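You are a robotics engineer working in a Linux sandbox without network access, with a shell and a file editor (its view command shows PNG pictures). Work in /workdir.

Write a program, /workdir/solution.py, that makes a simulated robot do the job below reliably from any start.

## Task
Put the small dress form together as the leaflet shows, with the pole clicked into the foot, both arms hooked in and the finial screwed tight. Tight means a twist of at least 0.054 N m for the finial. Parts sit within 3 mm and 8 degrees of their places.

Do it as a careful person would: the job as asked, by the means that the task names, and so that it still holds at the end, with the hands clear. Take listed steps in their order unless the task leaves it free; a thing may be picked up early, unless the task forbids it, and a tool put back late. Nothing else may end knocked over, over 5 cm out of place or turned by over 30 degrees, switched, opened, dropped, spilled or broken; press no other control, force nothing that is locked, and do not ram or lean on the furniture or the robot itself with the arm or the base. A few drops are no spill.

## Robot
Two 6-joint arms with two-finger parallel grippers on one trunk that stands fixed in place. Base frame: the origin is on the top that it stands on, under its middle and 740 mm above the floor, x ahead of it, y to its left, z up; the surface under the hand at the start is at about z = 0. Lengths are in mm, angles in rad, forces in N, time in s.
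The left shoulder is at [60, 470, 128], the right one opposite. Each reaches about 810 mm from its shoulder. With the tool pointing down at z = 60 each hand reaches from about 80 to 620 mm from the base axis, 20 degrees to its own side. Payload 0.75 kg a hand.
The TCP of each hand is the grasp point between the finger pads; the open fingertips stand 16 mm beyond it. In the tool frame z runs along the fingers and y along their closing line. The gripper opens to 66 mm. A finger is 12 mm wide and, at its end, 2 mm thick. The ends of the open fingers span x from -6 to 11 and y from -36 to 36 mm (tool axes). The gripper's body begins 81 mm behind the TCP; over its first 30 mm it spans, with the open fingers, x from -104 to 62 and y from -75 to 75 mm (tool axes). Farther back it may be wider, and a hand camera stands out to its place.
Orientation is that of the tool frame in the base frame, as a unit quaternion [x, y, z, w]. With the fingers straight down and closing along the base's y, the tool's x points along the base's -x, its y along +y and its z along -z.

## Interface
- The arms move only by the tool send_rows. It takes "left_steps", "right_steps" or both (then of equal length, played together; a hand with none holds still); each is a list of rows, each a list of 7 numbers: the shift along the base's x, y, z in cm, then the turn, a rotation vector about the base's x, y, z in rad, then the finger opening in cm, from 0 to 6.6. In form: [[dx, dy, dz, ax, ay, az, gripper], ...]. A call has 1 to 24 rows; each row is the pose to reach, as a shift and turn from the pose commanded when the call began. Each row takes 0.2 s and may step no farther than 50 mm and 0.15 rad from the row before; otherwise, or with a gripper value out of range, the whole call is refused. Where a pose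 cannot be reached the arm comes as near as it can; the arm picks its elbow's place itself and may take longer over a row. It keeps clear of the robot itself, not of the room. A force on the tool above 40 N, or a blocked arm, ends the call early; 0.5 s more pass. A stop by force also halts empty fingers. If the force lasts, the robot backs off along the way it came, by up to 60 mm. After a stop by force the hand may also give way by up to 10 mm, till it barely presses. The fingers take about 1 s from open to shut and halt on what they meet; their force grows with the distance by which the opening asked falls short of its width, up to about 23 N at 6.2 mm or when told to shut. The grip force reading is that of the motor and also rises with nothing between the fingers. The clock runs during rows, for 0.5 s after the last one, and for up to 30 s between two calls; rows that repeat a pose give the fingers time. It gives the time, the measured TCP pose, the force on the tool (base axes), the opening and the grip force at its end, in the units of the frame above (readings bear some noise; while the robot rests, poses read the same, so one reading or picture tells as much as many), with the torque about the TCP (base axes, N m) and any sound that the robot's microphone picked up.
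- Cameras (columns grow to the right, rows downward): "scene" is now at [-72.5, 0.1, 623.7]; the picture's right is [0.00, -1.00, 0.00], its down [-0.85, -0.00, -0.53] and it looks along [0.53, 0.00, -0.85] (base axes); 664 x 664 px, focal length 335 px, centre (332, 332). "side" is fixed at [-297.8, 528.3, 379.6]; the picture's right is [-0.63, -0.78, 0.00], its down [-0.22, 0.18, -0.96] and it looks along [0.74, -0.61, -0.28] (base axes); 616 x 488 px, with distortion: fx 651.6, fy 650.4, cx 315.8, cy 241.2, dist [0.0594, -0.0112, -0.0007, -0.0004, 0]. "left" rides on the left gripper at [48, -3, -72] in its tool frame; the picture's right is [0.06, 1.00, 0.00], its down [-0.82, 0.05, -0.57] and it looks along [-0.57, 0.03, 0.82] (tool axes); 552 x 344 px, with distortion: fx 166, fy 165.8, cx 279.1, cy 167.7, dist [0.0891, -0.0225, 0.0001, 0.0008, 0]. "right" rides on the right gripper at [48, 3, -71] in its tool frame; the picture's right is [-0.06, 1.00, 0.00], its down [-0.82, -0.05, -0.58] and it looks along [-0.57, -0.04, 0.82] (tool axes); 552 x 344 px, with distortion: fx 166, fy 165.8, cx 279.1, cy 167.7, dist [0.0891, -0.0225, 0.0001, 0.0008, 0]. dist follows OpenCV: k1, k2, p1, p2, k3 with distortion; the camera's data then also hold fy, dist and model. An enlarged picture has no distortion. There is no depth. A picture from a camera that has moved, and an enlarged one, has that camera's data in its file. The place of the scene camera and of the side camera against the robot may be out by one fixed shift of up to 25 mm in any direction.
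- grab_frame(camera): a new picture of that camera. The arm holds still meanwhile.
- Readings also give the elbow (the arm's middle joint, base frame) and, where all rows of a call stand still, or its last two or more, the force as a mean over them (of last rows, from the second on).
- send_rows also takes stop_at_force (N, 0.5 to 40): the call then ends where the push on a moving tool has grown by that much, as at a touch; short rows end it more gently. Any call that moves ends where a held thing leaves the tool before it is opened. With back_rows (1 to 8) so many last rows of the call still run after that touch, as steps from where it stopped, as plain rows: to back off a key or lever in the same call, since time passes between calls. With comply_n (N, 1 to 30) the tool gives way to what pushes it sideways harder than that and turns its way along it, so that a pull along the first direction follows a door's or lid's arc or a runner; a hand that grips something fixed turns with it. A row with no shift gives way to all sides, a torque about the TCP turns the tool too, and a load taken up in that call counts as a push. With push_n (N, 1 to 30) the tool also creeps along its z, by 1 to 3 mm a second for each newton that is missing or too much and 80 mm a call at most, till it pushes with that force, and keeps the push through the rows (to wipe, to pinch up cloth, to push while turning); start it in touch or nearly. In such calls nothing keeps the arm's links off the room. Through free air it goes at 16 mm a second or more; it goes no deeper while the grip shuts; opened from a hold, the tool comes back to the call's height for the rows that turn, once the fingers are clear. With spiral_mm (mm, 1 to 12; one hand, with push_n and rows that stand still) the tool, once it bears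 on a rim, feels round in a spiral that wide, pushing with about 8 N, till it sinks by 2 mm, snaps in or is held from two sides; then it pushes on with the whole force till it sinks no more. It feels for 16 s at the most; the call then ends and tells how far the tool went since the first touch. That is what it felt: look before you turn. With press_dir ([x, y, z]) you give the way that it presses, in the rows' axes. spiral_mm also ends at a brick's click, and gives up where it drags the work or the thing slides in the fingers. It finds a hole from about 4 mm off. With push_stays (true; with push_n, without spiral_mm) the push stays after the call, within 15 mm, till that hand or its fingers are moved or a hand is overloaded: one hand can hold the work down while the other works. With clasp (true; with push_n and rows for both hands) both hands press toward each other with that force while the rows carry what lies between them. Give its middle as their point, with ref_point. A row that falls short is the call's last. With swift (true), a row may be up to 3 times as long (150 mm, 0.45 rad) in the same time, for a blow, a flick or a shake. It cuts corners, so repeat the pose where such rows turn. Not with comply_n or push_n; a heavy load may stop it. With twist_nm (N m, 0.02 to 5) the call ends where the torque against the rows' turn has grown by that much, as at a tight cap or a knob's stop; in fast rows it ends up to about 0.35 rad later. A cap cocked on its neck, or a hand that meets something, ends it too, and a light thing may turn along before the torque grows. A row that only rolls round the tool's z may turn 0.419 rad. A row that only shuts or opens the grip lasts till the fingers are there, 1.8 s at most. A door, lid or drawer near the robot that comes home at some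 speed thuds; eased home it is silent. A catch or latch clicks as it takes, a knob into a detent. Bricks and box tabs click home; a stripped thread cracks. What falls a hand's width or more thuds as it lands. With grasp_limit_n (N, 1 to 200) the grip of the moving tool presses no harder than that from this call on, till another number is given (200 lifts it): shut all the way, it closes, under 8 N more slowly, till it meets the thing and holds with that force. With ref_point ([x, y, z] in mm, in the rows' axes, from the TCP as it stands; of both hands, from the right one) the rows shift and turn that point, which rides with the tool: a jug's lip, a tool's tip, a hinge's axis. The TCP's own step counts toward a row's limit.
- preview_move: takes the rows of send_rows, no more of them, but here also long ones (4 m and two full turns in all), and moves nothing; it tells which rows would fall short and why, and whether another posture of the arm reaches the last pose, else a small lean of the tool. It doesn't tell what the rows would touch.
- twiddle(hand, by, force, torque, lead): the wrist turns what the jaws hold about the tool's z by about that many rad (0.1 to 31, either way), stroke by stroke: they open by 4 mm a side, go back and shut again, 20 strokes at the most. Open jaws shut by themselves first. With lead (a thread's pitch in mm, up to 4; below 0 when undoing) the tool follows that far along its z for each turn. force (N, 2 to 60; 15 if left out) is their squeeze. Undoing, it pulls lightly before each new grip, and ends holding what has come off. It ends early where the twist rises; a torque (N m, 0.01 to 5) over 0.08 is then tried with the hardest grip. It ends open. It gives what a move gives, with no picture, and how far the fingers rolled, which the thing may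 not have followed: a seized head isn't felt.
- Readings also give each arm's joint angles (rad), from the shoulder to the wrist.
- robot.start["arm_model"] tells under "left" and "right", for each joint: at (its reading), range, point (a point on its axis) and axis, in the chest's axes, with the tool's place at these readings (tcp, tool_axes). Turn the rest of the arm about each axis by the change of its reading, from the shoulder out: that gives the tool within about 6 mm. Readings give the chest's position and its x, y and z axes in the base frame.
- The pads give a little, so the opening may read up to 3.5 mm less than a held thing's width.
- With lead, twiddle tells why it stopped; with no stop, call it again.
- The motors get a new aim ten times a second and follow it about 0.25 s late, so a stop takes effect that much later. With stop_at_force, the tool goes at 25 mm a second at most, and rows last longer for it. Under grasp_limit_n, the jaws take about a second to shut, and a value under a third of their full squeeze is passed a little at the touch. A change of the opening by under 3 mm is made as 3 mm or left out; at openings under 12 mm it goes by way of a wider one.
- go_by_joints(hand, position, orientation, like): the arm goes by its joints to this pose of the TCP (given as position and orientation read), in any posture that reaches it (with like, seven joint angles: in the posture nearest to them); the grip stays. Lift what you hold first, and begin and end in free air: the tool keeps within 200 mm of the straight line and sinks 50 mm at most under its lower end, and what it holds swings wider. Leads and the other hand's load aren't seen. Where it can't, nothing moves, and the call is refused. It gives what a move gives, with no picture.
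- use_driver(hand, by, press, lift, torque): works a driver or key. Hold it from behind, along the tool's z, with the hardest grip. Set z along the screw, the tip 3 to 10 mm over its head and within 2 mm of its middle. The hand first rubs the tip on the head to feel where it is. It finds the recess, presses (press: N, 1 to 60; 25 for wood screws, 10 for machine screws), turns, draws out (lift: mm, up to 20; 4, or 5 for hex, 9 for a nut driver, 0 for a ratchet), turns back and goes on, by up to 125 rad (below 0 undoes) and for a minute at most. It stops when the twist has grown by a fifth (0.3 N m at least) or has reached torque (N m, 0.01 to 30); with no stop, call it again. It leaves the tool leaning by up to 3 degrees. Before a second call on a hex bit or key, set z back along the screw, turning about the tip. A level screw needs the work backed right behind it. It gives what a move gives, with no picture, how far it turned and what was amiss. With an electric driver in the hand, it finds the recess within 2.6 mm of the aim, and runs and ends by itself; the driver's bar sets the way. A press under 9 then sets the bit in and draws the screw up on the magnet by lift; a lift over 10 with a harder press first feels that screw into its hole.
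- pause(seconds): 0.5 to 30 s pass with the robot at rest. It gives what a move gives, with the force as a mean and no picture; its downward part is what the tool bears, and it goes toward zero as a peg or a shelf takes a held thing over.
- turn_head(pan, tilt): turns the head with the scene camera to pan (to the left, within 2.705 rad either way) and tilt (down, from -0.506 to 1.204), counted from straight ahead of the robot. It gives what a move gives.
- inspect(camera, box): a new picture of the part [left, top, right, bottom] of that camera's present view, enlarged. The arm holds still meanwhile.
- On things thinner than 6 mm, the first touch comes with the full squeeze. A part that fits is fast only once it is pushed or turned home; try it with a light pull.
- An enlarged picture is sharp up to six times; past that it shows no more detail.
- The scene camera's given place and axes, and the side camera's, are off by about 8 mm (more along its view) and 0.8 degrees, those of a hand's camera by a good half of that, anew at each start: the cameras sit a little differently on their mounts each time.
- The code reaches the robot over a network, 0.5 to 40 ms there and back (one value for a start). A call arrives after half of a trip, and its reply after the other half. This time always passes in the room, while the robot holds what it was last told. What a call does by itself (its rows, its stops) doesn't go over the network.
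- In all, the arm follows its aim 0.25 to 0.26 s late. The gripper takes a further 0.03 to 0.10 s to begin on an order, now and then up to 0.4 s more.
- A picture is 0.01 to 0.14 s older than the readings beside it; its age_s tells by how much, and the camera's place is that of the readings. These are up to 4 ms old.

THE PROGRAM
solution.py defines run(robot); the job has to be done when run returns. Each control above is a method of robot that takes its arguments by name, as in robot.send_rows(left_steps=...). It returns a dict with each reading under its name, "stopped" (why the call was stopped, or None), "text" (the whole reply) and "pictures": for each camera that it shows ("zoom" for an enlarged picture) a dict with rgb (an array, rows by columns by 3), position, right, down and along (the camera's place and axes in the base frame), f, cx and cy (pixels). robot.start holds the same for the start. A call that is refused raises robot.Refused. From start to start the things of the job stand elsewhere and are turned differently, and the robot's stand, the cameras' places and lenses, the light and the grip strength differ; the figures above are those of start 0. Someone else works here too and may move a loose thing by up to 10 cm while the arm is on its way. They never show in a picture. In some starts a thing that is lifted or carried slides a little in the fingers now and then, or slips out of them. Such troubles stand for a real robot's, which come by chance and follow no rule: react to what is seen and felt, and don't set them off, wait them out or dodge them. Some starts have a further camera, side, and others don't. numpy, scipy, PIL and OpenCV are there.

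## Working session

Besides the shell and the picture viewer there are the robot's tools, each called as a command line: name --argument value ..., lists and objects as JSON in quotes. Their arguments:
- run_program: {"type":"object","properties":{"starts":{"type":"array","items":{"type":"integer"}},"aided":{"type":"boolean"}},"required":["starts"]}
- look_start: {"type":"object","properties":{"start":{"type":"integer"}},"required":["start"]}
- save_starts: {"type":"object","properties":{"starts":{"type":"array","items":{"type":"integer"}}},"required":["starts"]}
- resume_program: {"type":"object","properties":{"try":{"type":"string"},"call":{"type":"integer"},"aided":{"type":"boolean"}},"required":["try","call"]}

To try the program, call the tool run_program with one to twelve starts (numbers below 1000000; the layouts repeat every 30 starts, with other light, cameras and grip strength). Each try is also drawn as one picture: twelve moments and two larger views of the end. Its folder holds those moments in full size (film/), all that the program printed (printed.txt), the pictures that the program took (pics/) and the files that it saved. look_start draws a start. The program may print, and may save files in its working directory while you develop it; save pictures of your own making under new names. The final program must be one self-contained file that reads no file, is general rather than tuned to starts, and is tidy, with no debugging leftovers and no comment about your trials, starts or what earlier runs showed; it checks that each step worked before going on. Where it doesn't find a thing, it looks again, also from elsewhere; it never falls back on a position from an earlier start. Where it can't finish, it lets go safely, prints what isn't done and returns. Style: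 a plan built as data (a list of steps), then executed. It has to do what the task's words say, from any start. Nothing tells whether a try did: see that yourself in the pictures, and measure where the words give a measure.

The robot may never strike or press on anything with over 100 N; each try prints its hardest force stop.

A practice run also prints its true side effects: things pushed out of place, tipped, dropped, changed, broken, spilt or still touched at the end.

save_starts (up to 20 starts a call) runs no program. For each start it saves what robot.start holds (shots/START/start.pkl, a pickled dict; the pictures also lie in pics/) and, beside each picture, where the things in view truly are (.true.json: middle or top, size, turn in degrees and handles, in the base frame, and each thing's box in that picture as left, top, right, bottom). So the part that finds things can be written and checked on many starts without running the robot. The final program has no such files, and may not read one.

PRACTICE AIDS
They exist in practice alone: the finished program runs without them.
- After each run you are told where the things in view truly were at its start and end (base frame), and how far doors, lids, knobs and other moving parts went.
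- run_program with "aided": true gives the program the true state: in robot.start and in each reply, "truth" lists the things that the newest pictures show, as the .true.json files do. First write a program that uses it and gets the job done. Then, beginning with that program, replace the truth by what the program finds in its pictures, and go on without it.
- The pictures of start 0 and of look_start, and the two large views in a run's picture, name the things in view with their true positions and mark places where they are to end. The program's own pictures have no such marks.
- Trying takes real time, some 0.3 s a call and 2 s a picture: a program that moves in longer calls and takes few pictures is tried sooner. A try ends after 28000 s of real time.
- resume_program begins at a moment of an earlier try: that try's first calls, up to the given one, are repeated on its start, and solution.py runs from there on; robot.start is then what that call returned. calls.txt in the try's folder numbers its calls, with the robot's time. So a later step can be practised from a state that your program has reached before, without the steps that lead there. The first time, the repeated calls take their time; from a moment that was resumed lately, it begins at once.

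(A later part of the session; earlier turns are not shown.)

```bash
cd /workdir && cat src/i_find.py src/j_bench.py
```

```text
# ---------------------------------------------------------------- finding the parts

MAP_X, MAP_Y, MAP_STEP = (-440, 200), (-470, 470), 2.0
BINS = 8


def floor_under(points):
    return BOARD_TOP * over_board(points)


def rested(part, place, way=EZ):
    """The pose moved along a way till the part just lies on the board or the table."""
    for _ in range(2):
        points = apply(place, part.skin)
        place = shifted(place, way / way[2] * (floor_under(points) - points[:, 2]).max())
    return place


def tint_of(colours, board):
    red, green, blue = np.moveaxis(colours - board, -1, 0)
    return np.stack([(red + green + blue) / 3, red - green, green - blue], -1)


def map_points(z):
    x, y = np.meshgrid(np.arange(*MAP_X, MAP_STEP), np.arange(*MAP_Y, MAP_STEP), indexing="ij")
    return np.stack([x, y, np.full_like(x, z)], -1)


def odd_spots(views, hulls):
    """Middles and half widths of patches that differ from the board and the table and that no hull hides."""
    points = map_points(BOARD_TOP)
    top, seen = np.zeros(points.shape, np.float32), np.zeros(points.shape[:2], bool)
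    for view in views:
        here = view.sees(points)
        top[here], seen = sample(view.log, view.project(points))[here], seen | here
    hidden, eye = np.zeros(seen.shape, np.uint8), views[0].camera[:3, 3]
    for hull in hulls:
        shade = eye + (hull.corners - eye) * (eye[2] - BOARD_TOP) / np.maximum(eye[2] - hull.corners[:, 2:], 100)
        outline = cv2.convexHull(((shade[:, 1::-1] - points[0, 0, 1::-1]) / MAP_STEP).astype(np.int32))
        cv2.fillConvexPoly(hidden, outline, 1)
    seen &= cv2.dilate(hidden, np.ones((5, 5), np.uint8)) == 0
    coarse, odd = np.clip((top - 2.5) * 80, 0, 255), seen.copy()
    for ground, near in ((over_board(points), over_board(points, 10)), (~over_board(points), ~over_board(points, -10))):
        filled = np.where((ground & seen)[..., None], coarse, np.median(coarse[ground & seen], 0))
        odd &= ~near | (norm((coarse - cv2.medianBlur(filled.astype(np.uint8), 111)) / 80) > 0.27)
    solid = cv2.morphologyEx(odd.astype(np.uint8), cv2.MORPH_OPEN, np.ones((3, 3), np.uint8))
    solid = cv2.morphologyEx(solid, cv2.MORPH_CLOSE, np.ones((5, 5), np.uint8))
    depth = cv2.distanceTransform(np.pad(solid, 1), cv2.DIST_L2, 5)[1:-1, 1:-1] * MAP_STEP
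    sharp = norm(cv2.morphologyEx(top, cv2.MORPH_GRADIENT, np.ones((3, 3), np.uint8))) > 0.35
    sharp &= seen & (over_board(points, -6) | ~over_board(points, 10))
    spots = []
    while depth.max() > 4.5:
        at = np.unravel_index(np.argmax(depth), depth.shape)
        away = norm(points - points[at])
        if np.sum(sharp[away < depth[at] + 12]) > 12:
            spots.append((points[at], float(depth[at])))
        depth[away < max(25, 1.5 * depth[at])] = 0
    return spots


def edge_maps(view):
    """For each of a few directions, how clear an edge of that direction lies at or beside each pixel."""
    down, right = np.gradient(view.log, axis=(0, 1))
    maps = []
    for angle in np.arange(BINS) * np.pi / BINS:
        across = norm(np.cos(angle) * right + np.sin(angle) * down)
        along = norm(np.cos(angle) * down - np.sin(angle) * right)
        clear = np.clip((across - 1.5 * along) / 0.08, 0, 1).astype(np.float32)
        maps.append(cv2.GaussianBlur(cv2.dilate(clear, np.ones((3, 3), np.uint8)), (0, 0), 1.0))
    return np.array(maps)


def slide_over(view, maps, shape, place, blockers, reach):
    """Slides a shape's edges over the picture; gives the best match and the pose, on the same level, that has it."""
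    index, points, tangents, _ = seen_pieces(shape, place, view, blockers)
    if len(index) < 12:
        return 0.0, place
    some = slice(None, None, 1 + len(index) // 120)
    pixels, _, normals = view.frame(points[some], tangents[some])
    bins = np.round(np.arctan2(normals[:, 1], normals[:, 0]) / np.pi * BINS).astype(int) % BINS
    wide = int(reach * view.f / view.depth(points).mean() / 2)
    ticks = 2 * np.arange(-wide, wide + 1)
    columns, rows = (np.clip(np.round(pixels[:, k, None]).astype(int) + ticks, 0, view.size[k] - 1) for k in (0, 1))
    weights = shape.pieces[index[some], 16]
    scores = np.tensordot(weights, maps[bins[:, None, None], rows[:, :, None], columns[:, None, :]], 1) / weights.sum()
    row, column = np.unravel_index(np.argmax(scores), scores.shape)
    middle = points.mean(0)
    moved = view.on_level(view.project(middle) + (ticks[column], ticks[row]), middle[2])
    return scores.max(), shifted(place, moved - middle)


def tips_at(spot, reach):
    """The turns by which a thing near a spot may lie tipped over the rim of the board."""
    ways = [way for way in (EX, -EX, EY, -EY) if over_board(spot - reach * way) and not over_board(spot + reach * way)]
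    return [np.zeros(3)] + [np.cross(EZ, way) * angle * DEG for way in ways for angle in (11, 22, 33)]


def hunch(view, maps, part, spot, rest, tip, blockers):
    """The best match of a part that lies in a given way somewhere near a spot."""
    period = 2 * np.pi / (part.fold if abs(rest[2, 2]) > 0.5 else min(part.fold, 1))
    size = norm(np.ptp(part.skin, axis=0)[:2] if abs(rest[2, 2]) > 0.5 else np.ptp(part.skin, axis=0))
    guesses = []
    for yaw in np.arange(0, period - 1e-6, np.clip(7 / size, 2 * DEG, 15 * DEG)):
        place = pose(spot, rot(tip) @ rot(EZ * yaw)) @ rest @ pose(-part.middle)
        place = rested(part, place, unit(view.camera[:3, 3] - spot))
        guesses.append(slide_over(view, maps, part.shape, place, blockers, 18 + size / 5))
    return max(guesses, key=lambda guess: guess[0])


def fit_lying(part, guess, view, blockers, tilt):
    """Fits a part that lies on the floor, leaning from the guess by about tilt degrees."""
    way, sigma = unit(view.camera[:3, 3] - guess[:3, 3]), spread([4, 4, 0.3 + tilt / 4], [tilt, tilt, 8])
    for reaches in (REACHES[:-2], REACHES[-3:]):
        fit = fit_shapes([(part.shape, rested(part, guess, way), sigma)], [view], blockers, reaches)[0]
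        guess = fit.place
    fit.share = min(fit.share, fit.count / (1 + 0.45 * len(seen_pieces(part.shape, guess, view, ())[0])))
    return fit


def verify(part, guess, album, blockers, tipped):
    """Fits a guess in an enlarged picture."""
    view = album.showing(apply(guess, part.skin))
    tilt = 6 if tipped else 3 if part.name == "padded arm" else 0.3
    yaws = (0, np.pi / 2) if part.name == "neck block" else (0,)
    return max((fit_lying(part, guess @ upright((0, 0, 0), yaw), view, blockers, tilt) for yaw in yaws),
               key=lambda fit: fit.share)


def shows_tint(part, place, view, board, blockers):
    points = seen_pieces(part.shape, place, view, blockers)[1]
    if part.tint is None or len(points) < 5:
        return True
    inner = np.array([(hull.low + hull.high) / 2 for hull in part.hulls(place)])
    inner = inner[np.argmin(norm(points[:, None] - inner), 1)]
    tint = tint_of(np.median(sample(view.log, view.project(0.7 * points + 0.3 * inner)), 0), board)
    return min(TINTS, key=lambda name: norm((tint - TINTS[name]) * (0.4, 1, 1))) == part.tint
# ---------------------------------------------------------------- what is where

def board_colour(views):
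    points = np.array([(x, y, BOARD_TOP) for x in range(-150, 100, 10) for y in range(-330, 330, 10)])
    return np.median(np.vstack([sample(view.log, view.project(points[view.sees(points)])) for view in views]), 0)


def find_cloth(view):
    """Hulls round the red cloth that may lie beside the board."""
    table = np.array([(x, y, 30.0) for x in range(-300, 400, 8) for y in range(-700, 700, 8) if abs(y) > 330])
    tint = tint_of(sample(view.log, view.project(table)), board_colour([view]))
    red = table[view.sees(table) & (tint[:, 1] > 0.3) & (tint[:, 2] < 0.05)]
    margin = box((-20, 20), (-12, 12), (-30, 45)).corners
    patches = [red[side * red[:, 1] > 0] for side in (1, -1)]
    return [Hull(np.vstack([patch + corner for corner in margin])) for patch in patches if len(patch) > 40]


class Album:
    """Enlarged pictures from a camera that stands still; a new one is taken only where none shows the points."""

    def __init__(self, look, margin):
        self.look, self.margin, self.views = look, margin, []

    def showing(self, points):
        for view in self.views:
            if view.sees(points, 25).all():
                return view
        self.views.append(self.look(np.vstack([points - self.margin, points + self.margin])))
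        return self.views[-1]


class Bench:
    """The parts and the other things on the table, as last seen."""

    def __init__(self, rig):
        self.rig, self.parts, self.fixed = rig, kit(), []

    def furnish(self):
        """Notes what stands about: holder, leaflet, the robot's own mast and feet, and the cloth."""
        leaflet = Hull([(x, y, z) for x, z in ((153, 0), (355, 0), (355, 277), (240, 277)) for y in (-214, 214)])
        mast = Hull(np.vstack([ring(0, 56, 56, 8), ring(80, 56, 56, 8), ring(714, 45, 45, 8) - 162 * EX]))
        feet = [cylinder(arm.shoulder, *size) for arm in self.rig.arms for size in ((108, 0, 22), (72, 0, 75))]
        self.fixed = [box((-14, 14), (-14, 14), (0, 28)).at(HOLDER), leaflet]
        self.fixed += [hull.at(self.rig.arms[0].first_base) for hull in [mast] + feet]
        self.fixed += find_cloth(self.rig.scene_view())

    def placed(self):
        return [part for part in self.parts.values() if part.place is not None]

    def missing(self):
        return [part for part in self.parts.values() if part.place is None]

    def hulls(self, without=(), arms=()):
        return (self.fixed + [hull for part in self.placed() if part not in without for hull in part.hulls()]
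                + [hull for arm in arms for hull in arm_hulls(arm, arm.joints, arm.opening)])

    def blockers(self, *parts):
        return self.hulls(parts, self.rig.arms)

    def form(self):
        return [part for part in self.placed() if part.fitted]

    def move(self, part, place):
        """Notes a new pose; the parts that are fitted together shift as one."""
        shift = (apply(place, part.middle) - part.centre()) * (1, 1, 0)
        for other in self.form() if part.fitted else ():
            other.place = shifted(other.place, shift)
        part.place = place

    def rise(self, part):
        """By how much a part has to be raised to hang free of everything."""
        hulls = self.hulls([part])
        others = np.vstack([apply(other.place, other.skin) for other in self.placed() if other is not part])
        for height in range(0, 400, 5):
            place = shifted(part.place, height * EZ)
            points = apply(place, part.skin)
            pairs = [(hull, points) for hull in hulls] + [(hull, others) for hull in part.hulls(place)]
            if (points[:, 2] - floor_under(points)).min() > 4 and all(h.distance(p).min() > 4 for h, p in pairs):
                break
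        return height

    def open_spots(self, part):
        """Points over the board, and how far each lies from all things but one part."""
        spots = np.array(list(product(range(-140, 100, 35), range(-280, 281, 40), [BOARD_TOP + 15])), float)
        return spots, np.min([hull.distance(spots + EZ * up) for hull in self.hulls([part]) for up in (0, 80)], 0)

    def follow_form(self):
        """Fits the foot and all that is on it as one body, near where it was or, failing that, farther off."""
        foot, form, shape = self.parts["foot"], self.form(), Shape()
        for part in form:
            if part.name != "padded arm":
                part.place = upright((*foot.place[:2, 3], part.place[2, 3]), yaw_of(part.place))
            shape.add(part.shape, inv(foot.place) @ part.place)
        corners, blockers = np.vstack([hull.corners for hull in shape.hulls]), self.blockers(*form)
        for reach, turn in ((0, 8), (120, 180)):
            margin = np.array([reach + 15, reach + 15, 0])
            view = self.rig.scene_view(np.vstack([apply(foot.place, corners) + way * margin for way in (1, -1)]))
            maps, ticks = edge_maps(view), np.arange(-reach, reach + 1, 40)
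            guesses = [slide_over(view, maps, shape, nudge(foot.place, np.r_[x, y, 0, 0, 0, yaw * DEG]), blockers, 25)
                       for x in ticks for y in ticks for yaw in sorted(range(-turn, turn + 1, 2 + turn // 10), key=abs)]
            fits = [fit_shapes([(shape, guess, spread([4, 4, 0.1], [0.1, 0.1, 6]))], [view], blockers, REACHES[:4])[0]
                    for _, guess in sorted(guesses, key=lambda guess: -guess[0])[:2 + reach // 10]]
            fit = max(fits, key=lambda fit: fit.share - 0.02 * norm(gap(fit.place, foot.place)[3:]))
            log("form", reach, fit.share, gap(fit.place, foot.place) / spread(1, 1))  # DEV
            if fit.share > 0.5:
                carried = upright((*fit.place[:2, 3], BOARD_TOP), yaw_of(fit.place)) @ inv(foot.place)
                for part in form:
                    part.place = carried @ part.place
                return
        raise Trouble("the foot is not to be seen")

    def find_standing_pole(self):
        """Looks for the pole in its holder and in the foot; in both it may lean."""
        pole, foot, leans = self.parts["pole"], self.parts["foot"], np.arange(-4, 4.1, 0.5) * DEG
        for stand in [HOLDER] + ([foot.place @ pose(SOCKET_FLOOR * EZ)] if foot.fitted else []):
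            view = self.rig.scene_view(apply(stand, pole.skin))
            maps, blockers = edge_maps(view), self.blockers(pole)
            guesses = [slide_over(view, maps, pole.shape, nudge(stand, np.r_[0, 0, 0, a, b, 0]), blockers, 2)
                       for a in leans for b in leans[::2]]
            body = (pole.shape, max(guesses, key=lambda guess: guess[0])[1], pole.doubt([0.7, 0.7, 0.3], 2))
            fit = fit_shapes([body], [view], blockers, REACHES[1:])[0]
            log("standing pole", fit.share, gap(fit.place, stand) / spread(1, 1))  # DEV
            if fit.share > 0.55:
                pole.place, pole.fitted = fit.place, stand is not HOLDER
                return

    def strays(self, parts):
        """Those of the parts that the head does not see where they were."""
        wide, close = Album(self.rig.scene_view, np.array([110, 110, 0])), Album(self.rig.scene_view, 12)

        def there(part, album):
            view, blockers = album.showing(apply(part.place, part.skin)), self.blockers(part)
            body = (part.shape, part.place, part.doubt([1, 1, 0.2], 1))
            return (len(seen_pieces(part.shape, part.place, view, blockers)[0]) < 20
                    or fit_shapes([body], [view], blockers, REACHES[1:])[0].share > 0.55)

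        return [part for part in parts if not there(part, wide) and not there(part, close)]

    def search(self, look):
        """Looks over the whole table for the parts that have no place; look gives a view of some points."""
        if self.parts["pole"].place is None:
            self.find_standing_pole()
        if not self.missing():
            return
        views = [look(np.array([(x, y, 0) for x in xs for y in ys])) for xs in ((MAP_X[0], -110), (-130, MAP_X[1]))
                 for ys in ((MAP_Y[0], 10), (-10, MAP_Y[1]))]
        maps, board, album = [edge_maps(view) for view in views], board_colour(views), Album(look, 12)
        for round_ in range(4):
            missing = [part for part in self.missing() if round_ or part.name == "foot"]
            tipped, unusual = round_ > 1, round_ > 2
            blockers, found = self.blockers(), []
            for spot, size in odd_spots(views, blockers) if missing else ():
                k = np.argmin([np.abs(view.project(spot) - view.size / 2).max() for view in views])
                guesses = []
                for part in {part.name: part for part in missing}.values():
                    if size < 0.2 * np.ptp(part.skin, axis=0)[:2].min() and not unusual:
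                        continue
                    for rest, tip in product(part.rests[:None if unusual else part.usual], tips_at(spot, 45 * tipped)):
                        score, place = hunch(views[k], maps[k], part, spot, rest, tip, blockers)
                        if score > 0.3 and shows_tint(part, place, views[k], board, blockers):
                            guesses.append((score, part, place))
                for score, part, place in guesses:
                    if score > (0.6 if tipped else 0.75) * max(guess[0] for guess in guesses):
                        found.append((verify(part, place, album, blockers, tipped), part.name))
            for fit, name in sorted(found, key=lambda f: -f[0].share * f[0].count ** 0.1):
                part = next((p for p in missing if p.name == name and p.place is None), None)
                if part and fit.share > (0.65 if unusual else 0.7) and fit.count > 18 and self.vacant(part, fit.place):
                    log("found", round_, name, fit.share, apply(fit.place, part.middle), lean_of(fit.place) / DEG)  # DEV
                    part.place = fit.place

    def vacant(self, part, place):
        points = apply(place, part.skin)
        return all(np.mean(hull.distance(points) < 2) < 0.15 for hull in self.hulls())
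```

```bash
cd /workdir && cat src/k_plan.py
```

```text
# ---------------------------------------------------------------- choosing grips

STANDOFF = 50.0


def opening_for(width):
    return min(OPEN, width + 12)


class Stop:
    """A pose of a part that a hand comes to along its fingers, and that the part enters or leaves straight up."""

    def __init__(self, place, rise, kind):
        self.place, self.rise, self.kind = place, rise, kind

    def empty_way(self, grips, count):
        tools = (self.place @ grips)[..., None, :, :]
        return tools @ np.array([pose(-EZ * back) for back in np.linspace(STANDOFF, 0, count)])

    def loaded_way(self, grips, count):
        tools = (self.place @ grips)[..., None, :, :]
        return np.array([pose(EZ * height) for height in np.linspace(0, self.rise, count)]) @ tools


class Leg:
    """One carry: an arm takes a part with a grip and brings it to a stop."""

    def __init__(self, arm, grip, width, stop):
        self.arm, self.grip, self.width, self.stop = arm, grip, width, stop

    def slipped(self):
        """Whether the part sits in the fingers much otherwise than was planned."""
        miss = gap(inv(self.arm.held), self.grip)
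        return norm(miss[:3]) > 5 or norm(miss[3:]) > 8 * DEG


def strain(arm, tools):
    """How awkward each run of tool poses is for an arm; infinite where it cannot follow them."""
    joints = arm.readings_for(tools)
    freedom = arm.freedom(joints).min(-1)
    smooth = np.abs(np.diff(joints, axis=-2)).max((-1, -2)) < 0.9
    return np.where(smooth & (freedom > 0.08), 4 * np.maximum(0, 0.55 - freedom), np.inf)


def poor_sight(tools):
    """Hands see a joint best from the side and with their camera beneath."""
    lean = np.arccos(np.clip(-tools[..., 2, 2], -1, 1))
    return 1.5 * (tools[..., 2, 0] > 0) + ((lean - 48 * DEG) / (20 * DEG)) ** 2 + np.abs(tools[..., 0, 2])


class Planner:
    """Finds how a part gets from where it is to a goal: directly, by way of the board, or from hand to hand."""

    def __init__(self, bench, part, goals, hold=None):
        self.bench, self.part, self.goals, self.arms = bench, part, goals, bench.rig.arms
        self.grips, self.widths, self.costs = grips_at(*(hold or (part.contacts, part.pads)))
        for grip in part.tried:
            self.costs = self.costs + 2 * (np.abs(self.grips[:, :3, 2] - grip[:3, 2]).max(1) < 0.2)
        self.hulls, self.rooms, self.fits = bench.hulls([part]), {}, {}
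        self.start, self.holding = (Stop(part.place, part.lift, "lying"),), None
        for arm in self.arms:
            if arm.load is part:
                self.start, self.holding = (), [(0.0, arm, len(self.grips), ())]
                self.fits[len(self.grips)] = True
                self.grips = np.concatenate([self.grips, [inv(arm.held)]])
                self.widths, self.costs = np.r_[self.widths, arm.opening + 1.5], np.r_[self.costs, 0]

    def effort(self, arm, stop, index):
        """The cost of each of these grips at a stop, obstacles aside."""
        grips = self.grips[index]
        tools = np.concatenate([stop.empty_way(grips, 2), stop.loaded_way(grips, 3)[:, 1:]], 1)
        cost = strain(arm, tools)
        if stop.kind == "goal":
            return cost + self.costs[index] / 2 + poor_sight(tools[:, 1])
        return np.where(tools[:, 1, 2, 2] < -0.45, cost + self.costs[index] / 2, np.inf)

    def suits(self, k):
        """Whether the hand can come to a grip and close without fouling the part itself."""
        if k not in self.fits:
            hulls, width = self.part.shape.hulls, self.widths[k]
            way = Stop(np.eye(4), 0, "air").empty_way(self.grips[k], 6)
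            self.fits[k] = (Space(None, hulls, width + 4, floor=False).hand_room(way[-1], 2).min() > 0
                            and Space(None, hulls, opening_for(width), floor=False).hand_room(way, 2).min() > 1
                            and min(hull.at(way[-1]).distance(self.part.skin).min() for hull in PALM) > 6)
        return self.fits[k]

    def tightness(self, arm, stop, k):
        """The cost of the obstacles near a grip at a stop; infinite where the arm would touch them."""
        if (arm, stop, k) not in self.rooms:
            grip, width, room = self.grips[k], self.widths[k], -1
            ways = ((opening_for(width), stop.empty_way(grip, 1 + 4)[::-1]),
                    (width, stop.loaded_way(grip, 2 + int(stop.rise / 20))))
            if Space(arm, self.hulls, ways[0][0]).hand_room(ways[0][1][0], 1)[0] > 0.5 and self.suits(k):
                room = min(Space(arm, self.hulls, opening).clearance(arm.readings_for(way), 8).min()
                           for opening, way in ways)
            self.rooms[arm, stop, k] = 5 / (room + 0.5) if room > 0.5 else np.inf
        return self.rooms[arm, stop, k]

    def ranked(self, stop_lists, among=None, wanted=8):
        """The best (cost, arm, grip, stops) that work at all stops of one of the lists."""
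        options = []
        for arm, stops in product(self.arms, stop_lists):
            index = range(len(self.grips)) if among is None else {k for _, a, k, _ in among if a is arm}
            index, cost = np.array(sorted(index), int), np.zeros(len(index))
            for stop in stops:
                if len(index):
                    cost = cost + self.effort(arm, stop, index)
                    index, cost = index[np.isfinite(cost)], cost[np.isfinite(cost)]
            options += [(c, arm, k, stops) for c, k in zip(cost, index)]
        best = []
        for cost, arm, k, stops in sorted(options, key=lambda option: option[0])[:2500]:
            if len(best) >= wanted and cost > best[wanted // 8][0] - 0.6 * len(stops):
                break
            for stop in stops:
                cost += self.tightness(arm, stop, k) if np.isfinite(cost) else 0
            if np.isfinite(cost):
                best = sorted(best + [(cost, arm, k, stops)], key=lambda option: option[0])
        return best

    def leg(self, option):
        _, arm, k, stops = option
        return Leg(arm, self.grips[k], self.widths[k], stops[-1])

    def hands_apart(self, giver, taker):
        """The room between two hands while one comes to its grip and the other leaves its own."""
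        least = 12.0
        for still, moving in ((giver, taker), (taker, giver)):
            hulls = hand_hulls(self.grips[still], self.widths[still])
            way = Stop(np.eye(4), 0, "air").empty_way(self.grips[moving], 4)
            space = Space(None, hulls, opening_for(self.widths[moving]), floor=False)
            least = min(least, space.hand_room(way, least).min()) if least > 4 else least
        return least

    def meeting(self, giver, taker):
        """The cost and the stop of the best place in the air for one hand to pass the part to the other."""
        turns = Rotation.random(1200, random_state=1).as_matrix()
        spots = apply(self.arms[0].first_base, list(product((190, 260), (-150, 0, 150), (250, 330))))
        places = np.array([pose(spot, turn) for spot in spots for turn in turns]) @ pose(-self.part.middle)
        sight = unit(places[:, :3, 3] - self.bench.rig.scene_camera[:3, 3])
        cost, ways = 0, []
        for _, arm, k, _ in (giver, taker):
            ways.append(places[:, None] @ Stop(np.eye(4), 0, "air").empty_way(self.grips[k], 3))
            joints = arm.readings_for(ways[-1][:, -1])
            cost = cost + strain(arm, ways[-1]) + 0.1 * norm(joints[:, [3, 5]])
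            cost = cost + 2 * np.maximum(0, np.sum(ways[-1][:, -1, :3, 2] * sight, 1))
        for n in np.argsort(cost)[:40]:
            room = 20.0 if np.isfinite(cost[n]) else 0
            for (_, arm, k, _), way, (_, other, j, _), beside in zip((giver, taker), ways, (taker, giver), ways[::-1]):
                if room > 15:
                    links = arm_hulls(other, other.readings_for(beside[n, -1]), self.widths[j])[-2:]
                    space = Space(arm, self.hulls + links, OPEN, apply(inv(self.grips[k]), self.part.skin))
                    room = space.clearance(arm.readings_for(way[n]), room).min()
            if room > 15:
                return cost[n], Stop(places[n], 0, "air")
        return np.inf, None

    def by_hand(self, givers, takers):
        pairs = sorted(((g, t) for g in givers for t in takers if g[1] is not t[1]), key=lambda p: p[0][0] + p[1][0])
        pairs = [(g, t) for g, t in pairs if self.grips[g[2], :3, 2] @ self.grips[t[2], :3, 2] < 0.3]
        rated = []
        for giver, taker in pairs[::1 + len(pairs) // 600]:
            room = self.hands_apart(giver[2], taker[2])
            if room > 4:
                rated.append((giver[0] + taker[0] + 12 / room, giver, taker))
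        plans = []
        for cost, giver, taker in sorted(rated, key=lambda r: r[0])[:24:3]:
            more, stop = self.meeting(giver, taker) if len(plans) < 3 else (np.inf, None)
            if stop:
                plans.append((cost + more, [self.leg((*giver[:3], [stop])), self.leg(taker)]))
        return plans

    def free_stops(self):
        """Places on the board, clear of other things, where the part could lie as it does now or as it should."""
        part, stops = self.part, []
        now = np.argmin([norm(rest[2, :3] - part.place[2, :3]) for rest in part.rests])
        spots, room = self.bench.open_spots(part)
        for rest in (part.rests[k] @ pose(-part.middle) for k in {now, 0}):
            reach = norm(apply(rest, part.skin)[:, :2]).max()
            free = spots[(room > reach + 22) & over_board(spots, -reach - 4)]
            stops += [Stop(rested(part, upright(spot, yaw) @ rest), 45.0, "lying")
                      for spot in free[::1 + len(free) // 24] for yaw in np.arange(8) * np.pi / 4]
        return stops

    def by_board(self, givers, takers, stops):
        plans = []
        onward = self.ranked([(stop, goal) for stop in stops for goal in self.goals], takers, 200)
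        for stop in list({option[3][0]: None for option in onward})[:12]:
            first = self.ranked([(*self.start, stop)], givers)
            if first:
                plans.append((first[0][0] + next(o[0] for o in onward if o[3][0] is stop), [self.leg(first[0])]))
        return plans

    def legs(self):
        """The carries that come next; where they end on the board, the part has to be planned for anew."""
        direct = self.ranked([(*self.start, goal) for goal in self.goals], self.holding)
        plans = [(option[0] - 3, [self.leg(option)]) for option in direct[:1]]
        if not plans or plans[0][0] > 4:
            givers = self.holding or self.ranked([self.start], wanted=120)
            takers = self.ranked([(goal,) for goal in self.goals], wanted=120)
            stops = self.free_stops()
            plans += self.by_board(givers, takers, stops) + self.by_hand(givers, takers)
            if not plans:
                middle = apply(self.arms[0].first_base, (250, 0, 0))
                stops = sorted(stops, key=lambda stop: norm(apply(stop.place, self.part.middle) - middle))[:32]
                plans = [(o[0], [self.leg(o)]) for o in self.ranked([(*self.start, s) for s in stops], givers)]
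        if not plans:
            raise Trouble(f"no grip brings the {self.part.name} to its place")
        self.cost = min(p[0] for p in plans)  # DEV
        return min(plans, key=lambda plan: plan[0])[1]
```

```bash
cd /workdir && cat src/l_work.py
```

```text
# ---------------------------------------------------------------- basic skills

class Worker:
    """Getting ready, getting about, and taking and letting go of parts."""

    def __init__(self, robot):
        self.rig = Rig(robot)
        self.bench = Bench(self.rig)
        self.parts, self.arms = self.bench.parts, self.rig.arms
        self.homes = {arm: arm.readings_for(aimed((230, arm.sign * 400, 330), 0, 0)) for arm in self.arms}

    def holder(self, part):
        return next((arm for arm in self.arms if arm.load is part), None)

    def space(self, arm):
        load = apply(arm.held, arm.load.skin) if arm.load else None
        opening = arm.opening if arm.load else max(arm.opening, arm.grip)
        return Space(arm, self.bench.hulls([arm.load], [self.rig.other(arm)]), opening, load)

    def go(self, arm, joints, margin=18):
        self.rig.follow(arm, self.space(arm).route(arm.joints, joints, margin))

    def park(self, *arms):
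        for arm in arms:
            if travel(arm.joints, self.homes[arm]) > 0.1:
                self.go(arm, self.homes[arm])

    def clear_view(self):
        """Takes both hands up and out of the way, and finds the board."""
        for arm in self.arms:
            if travel(arm.joints, self.homes[arm]) > 0.1:
                self.rig.follow(arm, [arm.joints, arm.joints - 0.25 * np.eye(6)[1], self.homes[arm]])
            self.rig.anchor(arm)
        self.rig.note(self.rig.robot.turn_head(pan=0.0, tilt=1.0))
        self.rig.place_robot()
        self.bench.furnish()

    def find_parts(self):
        self.bench.search(self.rig.scene_view)
        if len(self.bench.placed()) < 4:
            raise Trouble("the parts are not to be seen")

    def calibrate(self, side):
        """Shows the hand camera the grid from postures that differ as much as they can."""
        arm = next(arm for arm in self.arms if arm.side == side)
        spots = [(x, arm.sign * y, BOARD_TOP) for x in (-90, -20, 50) for y in (60, 150, 240)]
        stances = list(product(np.arange(0, 360, 45) * DEG, (0, 35 * DEG), (0, 60 * DEG, -60 * DEG)))
        joints = arm.readings_for(np.array([backed(aimed(spot, *stance), 175) for spot in spots for stance in stances]))
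        joints = joints[(arm.freedom(joints) > 0.3) & (np.abs(joints[:, [3, 5]]).max(1) < 2)]
        joints = joints[self.space(arm).clearance(joints, 45) >= 45]
        tried = []
        while len(arm.sightings) < 7 and len(tried) < 12:
            if arm.sightings and tried:
                score = np.min([norm((joints - done) * (2, 2, 2, 1, 1.5, 0.6)) for done in tried], 0)
            else:
                tool = arm.world(joints)[0]
                score = -100 * tool[:, 2, 2] - norm(tool[:, :2, 3] - (-40, arm.sign * 150))
                score -= sum((200 * (travel(joints, done) < 0.3) for done in tried), 0)
            tried.append(joints[np.argmax(score)])
            self.go(arm, tried[-1], 40 if len(arm.sightings) < 3 else 25)
            self.rig.sight_grid(arm, self.bench.placed())
        log("calibrated", side, len(arm.sightings), len(tried), arm.errors[:6] / DEG)  # DEV
        self.park(arm)
        if len(arm.sightings) < 4:
            raise Trouble(f"the {side} hand camera does not find the grid")

    def review(self):
        """With the hands out of the way, checks that all things are where they were, or finds them anew."""
        self.park(*self.arms)
        if self.bench.form():
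            self.bench.follow_form()
        strays = self.bench.strays([p for p in self.bench.placed() if not p.fitted and not self.holder(p)])
        for part in strays:
            log("STRAY", part.name)  # DEV
            part.place = None
        if strays:
            self.bench.search(self.rig.scene_view)

    def look_for(self, part):
        """Finds a part that has no place: with the head, then with each hand from several sides."""
        if part.place is None:
            self.bench.search(self.rig.scene_view)
        base = self.arms[0].first_base
        for spot, arm in product(((120, 60), (380, 100), (250, 300)), self.arms):
            if part.place is None and not arm.load:
                target = apply(base, (spot[0], arm.sign * spot[1], 0))
                tools = [aimed(target, way * DEG, lean * DEG) @ pose((0, 0, -300), inv(arm.mount())[:3, :3])
                         for way in range(0, 360, 20) for lean in (0, 15, 30)]
                joints = arm.readings_for(np.array(tools))
                rating = np.minimum(arm.freedom(joints), 0.6) * (self.space(arm).clearance(joints) > 25)
                if rating.max() > 0.1:
                    self.go(arm, joints[np.argmax(rating)])
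                    self.rig.sight_grid(arm, self.bench.placed())
                    self.bench.search(lambda points: self.rig.hand_view(arm, points))
                    self.park(arm)
        if part.place is None:
            raise Trouble(f"the {part.name} is not to be found")

    def views(self, arm, points, scene=True):
        """Enlarged pictures of some points from a hand and from the head, and how far each camera may be off."""
        views = [self.rig.hand_view(arm, points)] + [self.rig.scene_view(points) for _ in range(scene)]
        return views, np.array([1.6, 0.3])[:len(views)]

    def spot(self, arm, part, scene):
        """Fits a part that the hand is about to take; gives its pose as that hand sees it."""
        giver = self.holder(part)
        points = apply(part.place, part.skin)
        views, slack = self.views(arm, np.vstack([points - 8, points + 8]), scene)
        sigma = part.doubt(2, 3) if giver else part.doubt([2, 2, 1], (2, 2, 4))
        sigma = sigma if scene else part.doubt([1, 1, 0.3], 1)
        blockers = self.bench.blockers(part)
        fit = fit_shapes([(part.shape, part.place, sigma)], views, blockers, slack=slack)[0]
        log("spot", part.name, round(fit.share, 2), gap(fit.place, part.place) / spread(1, 1), fit.shifts[0])  # DEV
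        show(views, [(part, fit)], blockers)  # DEV
        if fit.share < 0.45:
            raise Trouble(f"the {part.name} is not where it was")
        part.place = fit.place
        if giver:
            giver.held = inv(giver.tool()) @ part.place
        return shifted(fit.place, fit.shifts[0])

    def reach_for(self, arm, part, grip, width):
        """Brings the open hand round a part; gives the part's pose as that hand sees it."""
        rig = self.rig
        arm.grip = opening_for(width)
        self.go(arm, arm.readings_for(backed(part.place @ grip, STANDOFF)))
        tool = self.spot(arm, part, True) @ grip
        rig.settle(arm, backed(tool, STANDOFF), 2.0, 2)
        rig.glide(arm, backed(tool, 22))
        rig.settle(arm, backed(tool, 22), 1.5, 3)
        rig.glide(arm, tool, 4)
        seen = self.spot(arm, part, part.name == "pole")
        rig.settle(arm, seen @ grip, 1.2, 4)
        return seen

    def take(self, part, leg):
        """Takes a part from where it lies or from the other hand."""
        arm, giver = leg.arm, self.holder(part)
        seen = self.reach_for(arm, part, leg.grip, leg.width)
        opening = self.rig.jaws(arm, 0, grasp_limit_n=200)
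        log("take", part.name, "opening", opening, leg.width)  # DEV
        if not 0.75 * leg.width - 3 < opening < leg.width + 4:
            part.tried.append(leg.grip)
            raise Trouble(f"the fingers did not get the {part.name}")
        held = inv(arm.tool()) @ seen
        if part.name == "pole":
            centre, closing = apply(held, leg.grip[:3, 3]), held[:3, :3] @ leg.grip[:3, 1]
            held = pose(centre, rot(np.cross(closing, EY))) @ pose(-centre) @ held
        arm.load, arm.held = part, shifted(held, -EY * apply(held, leg.grip[:3, 3])[1])
        if giver:
            self.let_go(giver)
            self.park(giver)
        self.lift(arm, 0 if giver else part.lift)

    def lift(self, arm, rise):
        """Raises the load till it is seen to hang free."""
        for _ in range(3):
            if rise and self.rig.glide(arm, shifted(arm.tool(), rise * EZ), 5):
                raise Trouble(f"the {arm.load.name} did not come up")
            self.regard(arm)
            if not self.bench.rise(arm.load):
                return
            rise = self.bench.rise(arm.load) + arm.load.lift / 2
        raise Trouble(f"the {arm.load.name} does not come free")

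    def regard(self, arm, base=None, near=None, wide=True):
        """Measures how the hand holds its load and, near some points, where the base for it stands."""
        part, tool = arm.load, arm.tool()
        if arm.opening < 2:
            raise Trouble(f"the {part.name} has slipped out of the fingers")
        points = apply(part.place, part.skin)
        views, slack = self.views(arm, np.vstack([points - 8, points + 8]) if near is None else near)
        blockers = self.bench.blockers(part, base)

        def fitted(slip, reaches):
            bodies = [(part.shape, nudge(tool, slip) @ arm.held, part.doubt(2.5, 3))]
            bodies += [(base.shape, base.place, base.doubt([2, 2, 0.1], (0.1, 0.1, 1.5)))] if base else []
            return fit_shapes(bodies, views, blockers, reaches, slack)

        fits = fitted(np.zeros(6), REACHES[0 if wide else 1:])
        for swings, slides, doubtful in (((0,), part.slides, 1.1 * wide), ((-6, -3, 3, 6), (0,), 0.85 * wide),
                                         (range(-24, 25, 4), part.slides[::-2], 0.6)):
            if fits[0].share < doubtful:
                slips = [np.r_[slide * EZ, swing * DEG * tool[:3, 1]] for swing in swings for slide in slides]
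                others = [fitted(slip, REACHES) for slip in slips]
                fits = max([fits] + others, key=lambda some: some[0].evidence + (8 + 0.05 * some[0].count) * (some is fits))
        for thing, fit in zip((part, base), fits):  # DEV
            log("regard", thing.name, round(fit.share, 2), gap(fit.place, thing.place) / spread(1, 1), fit.shifts[0])  # DEV
        show(views, list(zip((part, base), fits)), blockers)  # DEV
        if fits[0].share < 0.5:
            raise Trouble(f"the {part.name} is not in the hand as it was")
        part.place, arm.held = fits[0].place, inv(tool) @ fits[0].place
        if base:
            if fits[1].share < 0.4:
                raise Trouble(f"the {base.name} is not where it was")
            self.bench.move(base, fits[1].place)

    def let_go(self, arm):
        arm.load = None
        self.rig.jaws(arm, opening_for(arm.opening) if arm.grip == 0 else arm.grip)
        self.rig.glide(arm, backed(arm.tool(), STANDOFF), 5)

    def sink(self, arm, place, goal, step, lag, steer=0.0):
        """Lowers the load in steps to a height over a pose, or till it lags too far; gives the height it has then.

        Steer is the share of the sideways error that each step makes up for.
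        """
        height = reached = arm.load.place[2, 3] - place[2, 3]
        bias = np.zeros(6)
        while reached > goal and reached - height < lag:
            height = max(height - step, min(height - 3, goal - 5))
            aim = nudge(place, bias + np.r_[height * EZ, 0, 0, 0]) @ inv(arm.held)
            stopped = self.rig.glide(arm, aim, 4, learn=False)
            miss = gap(place, arm.load.place)
            bias, reached = bias + steer * miss * (1, 1, 0, 1, 1, 1), -miss[2]
            if stopped:
                break
        log("sink", round(height), -miss / spread(1, 1) if "miss" in locals() else "", arm.force)  # DEV
        return reached

    def ease(self, arm):
        """Takes the pressure off the load."""
        self.rig.drive(arm, [arm.joints], learn=False)

    def put_down(self, leg):
        arm, place, part = leg.arm, leg.stop.place, leg.arm.load
        self.go(arm, arm.readings_for(shifted(place, 35 * EZ) @ inv(arm.held)))
        self.regard(arm)
        self.rig.settle(arm, shifted(place, 15 * EZ) @ inv(arm.held), 1.5, 3)
        self.sink(arm, place, 0.5, 6, 7)
        self.ease(arm)
        self.let_go(arm)
        self.spot(arm, part, True)

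    def fetch(self, part, goals):
        """Gets a part into a hand in a way that suits one of the goals; gives the last leg."""
        for _ in range(5):
            legs = Planner(self.bench, part, goals).legs()
            log("plan", part.name, [(l.arm.side, l.stop.kind, int(l.width), (l.stop.place @ l.grip)[:3, 2].round(2).tolist()) for l in legs])  # DEV
            for leg in legs:
                if leg.arm.load is not part:
                    if not self.rig.other(leg.arm).load:
                        self.park(self.rig.other(leg.arm))
                    self.take(part, leg)
                if leg.stop.kind == "lying":
                    self.put_down(leg)
                elif leg.slipped():
                    break
                elif leg.stop.kind == "air":
                    self.go(leg.arm, leg.arm.readings_for(leg.stop.place @ inv(leg.arm.held)))
                else:
                    return leg
        raise Trouble(f"the {part.name} could not be brought into a good grip")

    def withdraw(self, arm):
        """After a mishap, takes a hand out from among things: straight up with a load, else back along its fingers."""
        if arm.load and self.rig.jaws(arm, 0) < 2:
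            arm.load.place = None
            arm.load = None
        if arm.load:
            try:
                self.lift(arm, self.bench.rise(arm.load) + 12)
            except Trouble as trouble:
                print(trouble)
                self.set_aside(arm)
        elif arm.grip == 0 or self.space(arm).clearance(arm.joints)[0] < 10:
            self.let_go(arm)

    def set_aside(self, arm):
        """Lowers the load as it hangs till it touches, on the nearest free place if it is free, and lets it go."""
        part = arm.load
        if arm.opening > 2 and not self.bench.rise(part):
            spots, room = self.bench.open_spots(part)
            away = norm(spots - part.centre())
            for spot in spots[np.argsort(away / 10 - np.minimum(room, 90))][:40]:
                place = rested(part, shifted(part.place, spot - part.centre()))
                tools = np.array([shifted(place, height * EZ) @ inv(arm.held) for height in (50, 25, 5)])
                if np.isfinite(strain(arm, tools)) and self.space(arm).clearance(arm.readings_for(tools)).min() > 0:
                    self.go(arm, arm.readings_for(tools[0]))
                    self.sink(arm, place, -15, 6, 9)
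                    self.ease(arm)
                    break
        self.let_go(arm)
        part.place = None

    def recover(self):
        for arm in sorted(self.arms, key=lambda arm: arm.load is not None):
            if travel(arm.joints, self.homes[arm]) > 0.1:
                self.withdraw(arm)
                self.park(arm)
        if self.rig.scene_camera is not None and self.rig.follow_board():
            self.bench.furnish()
```

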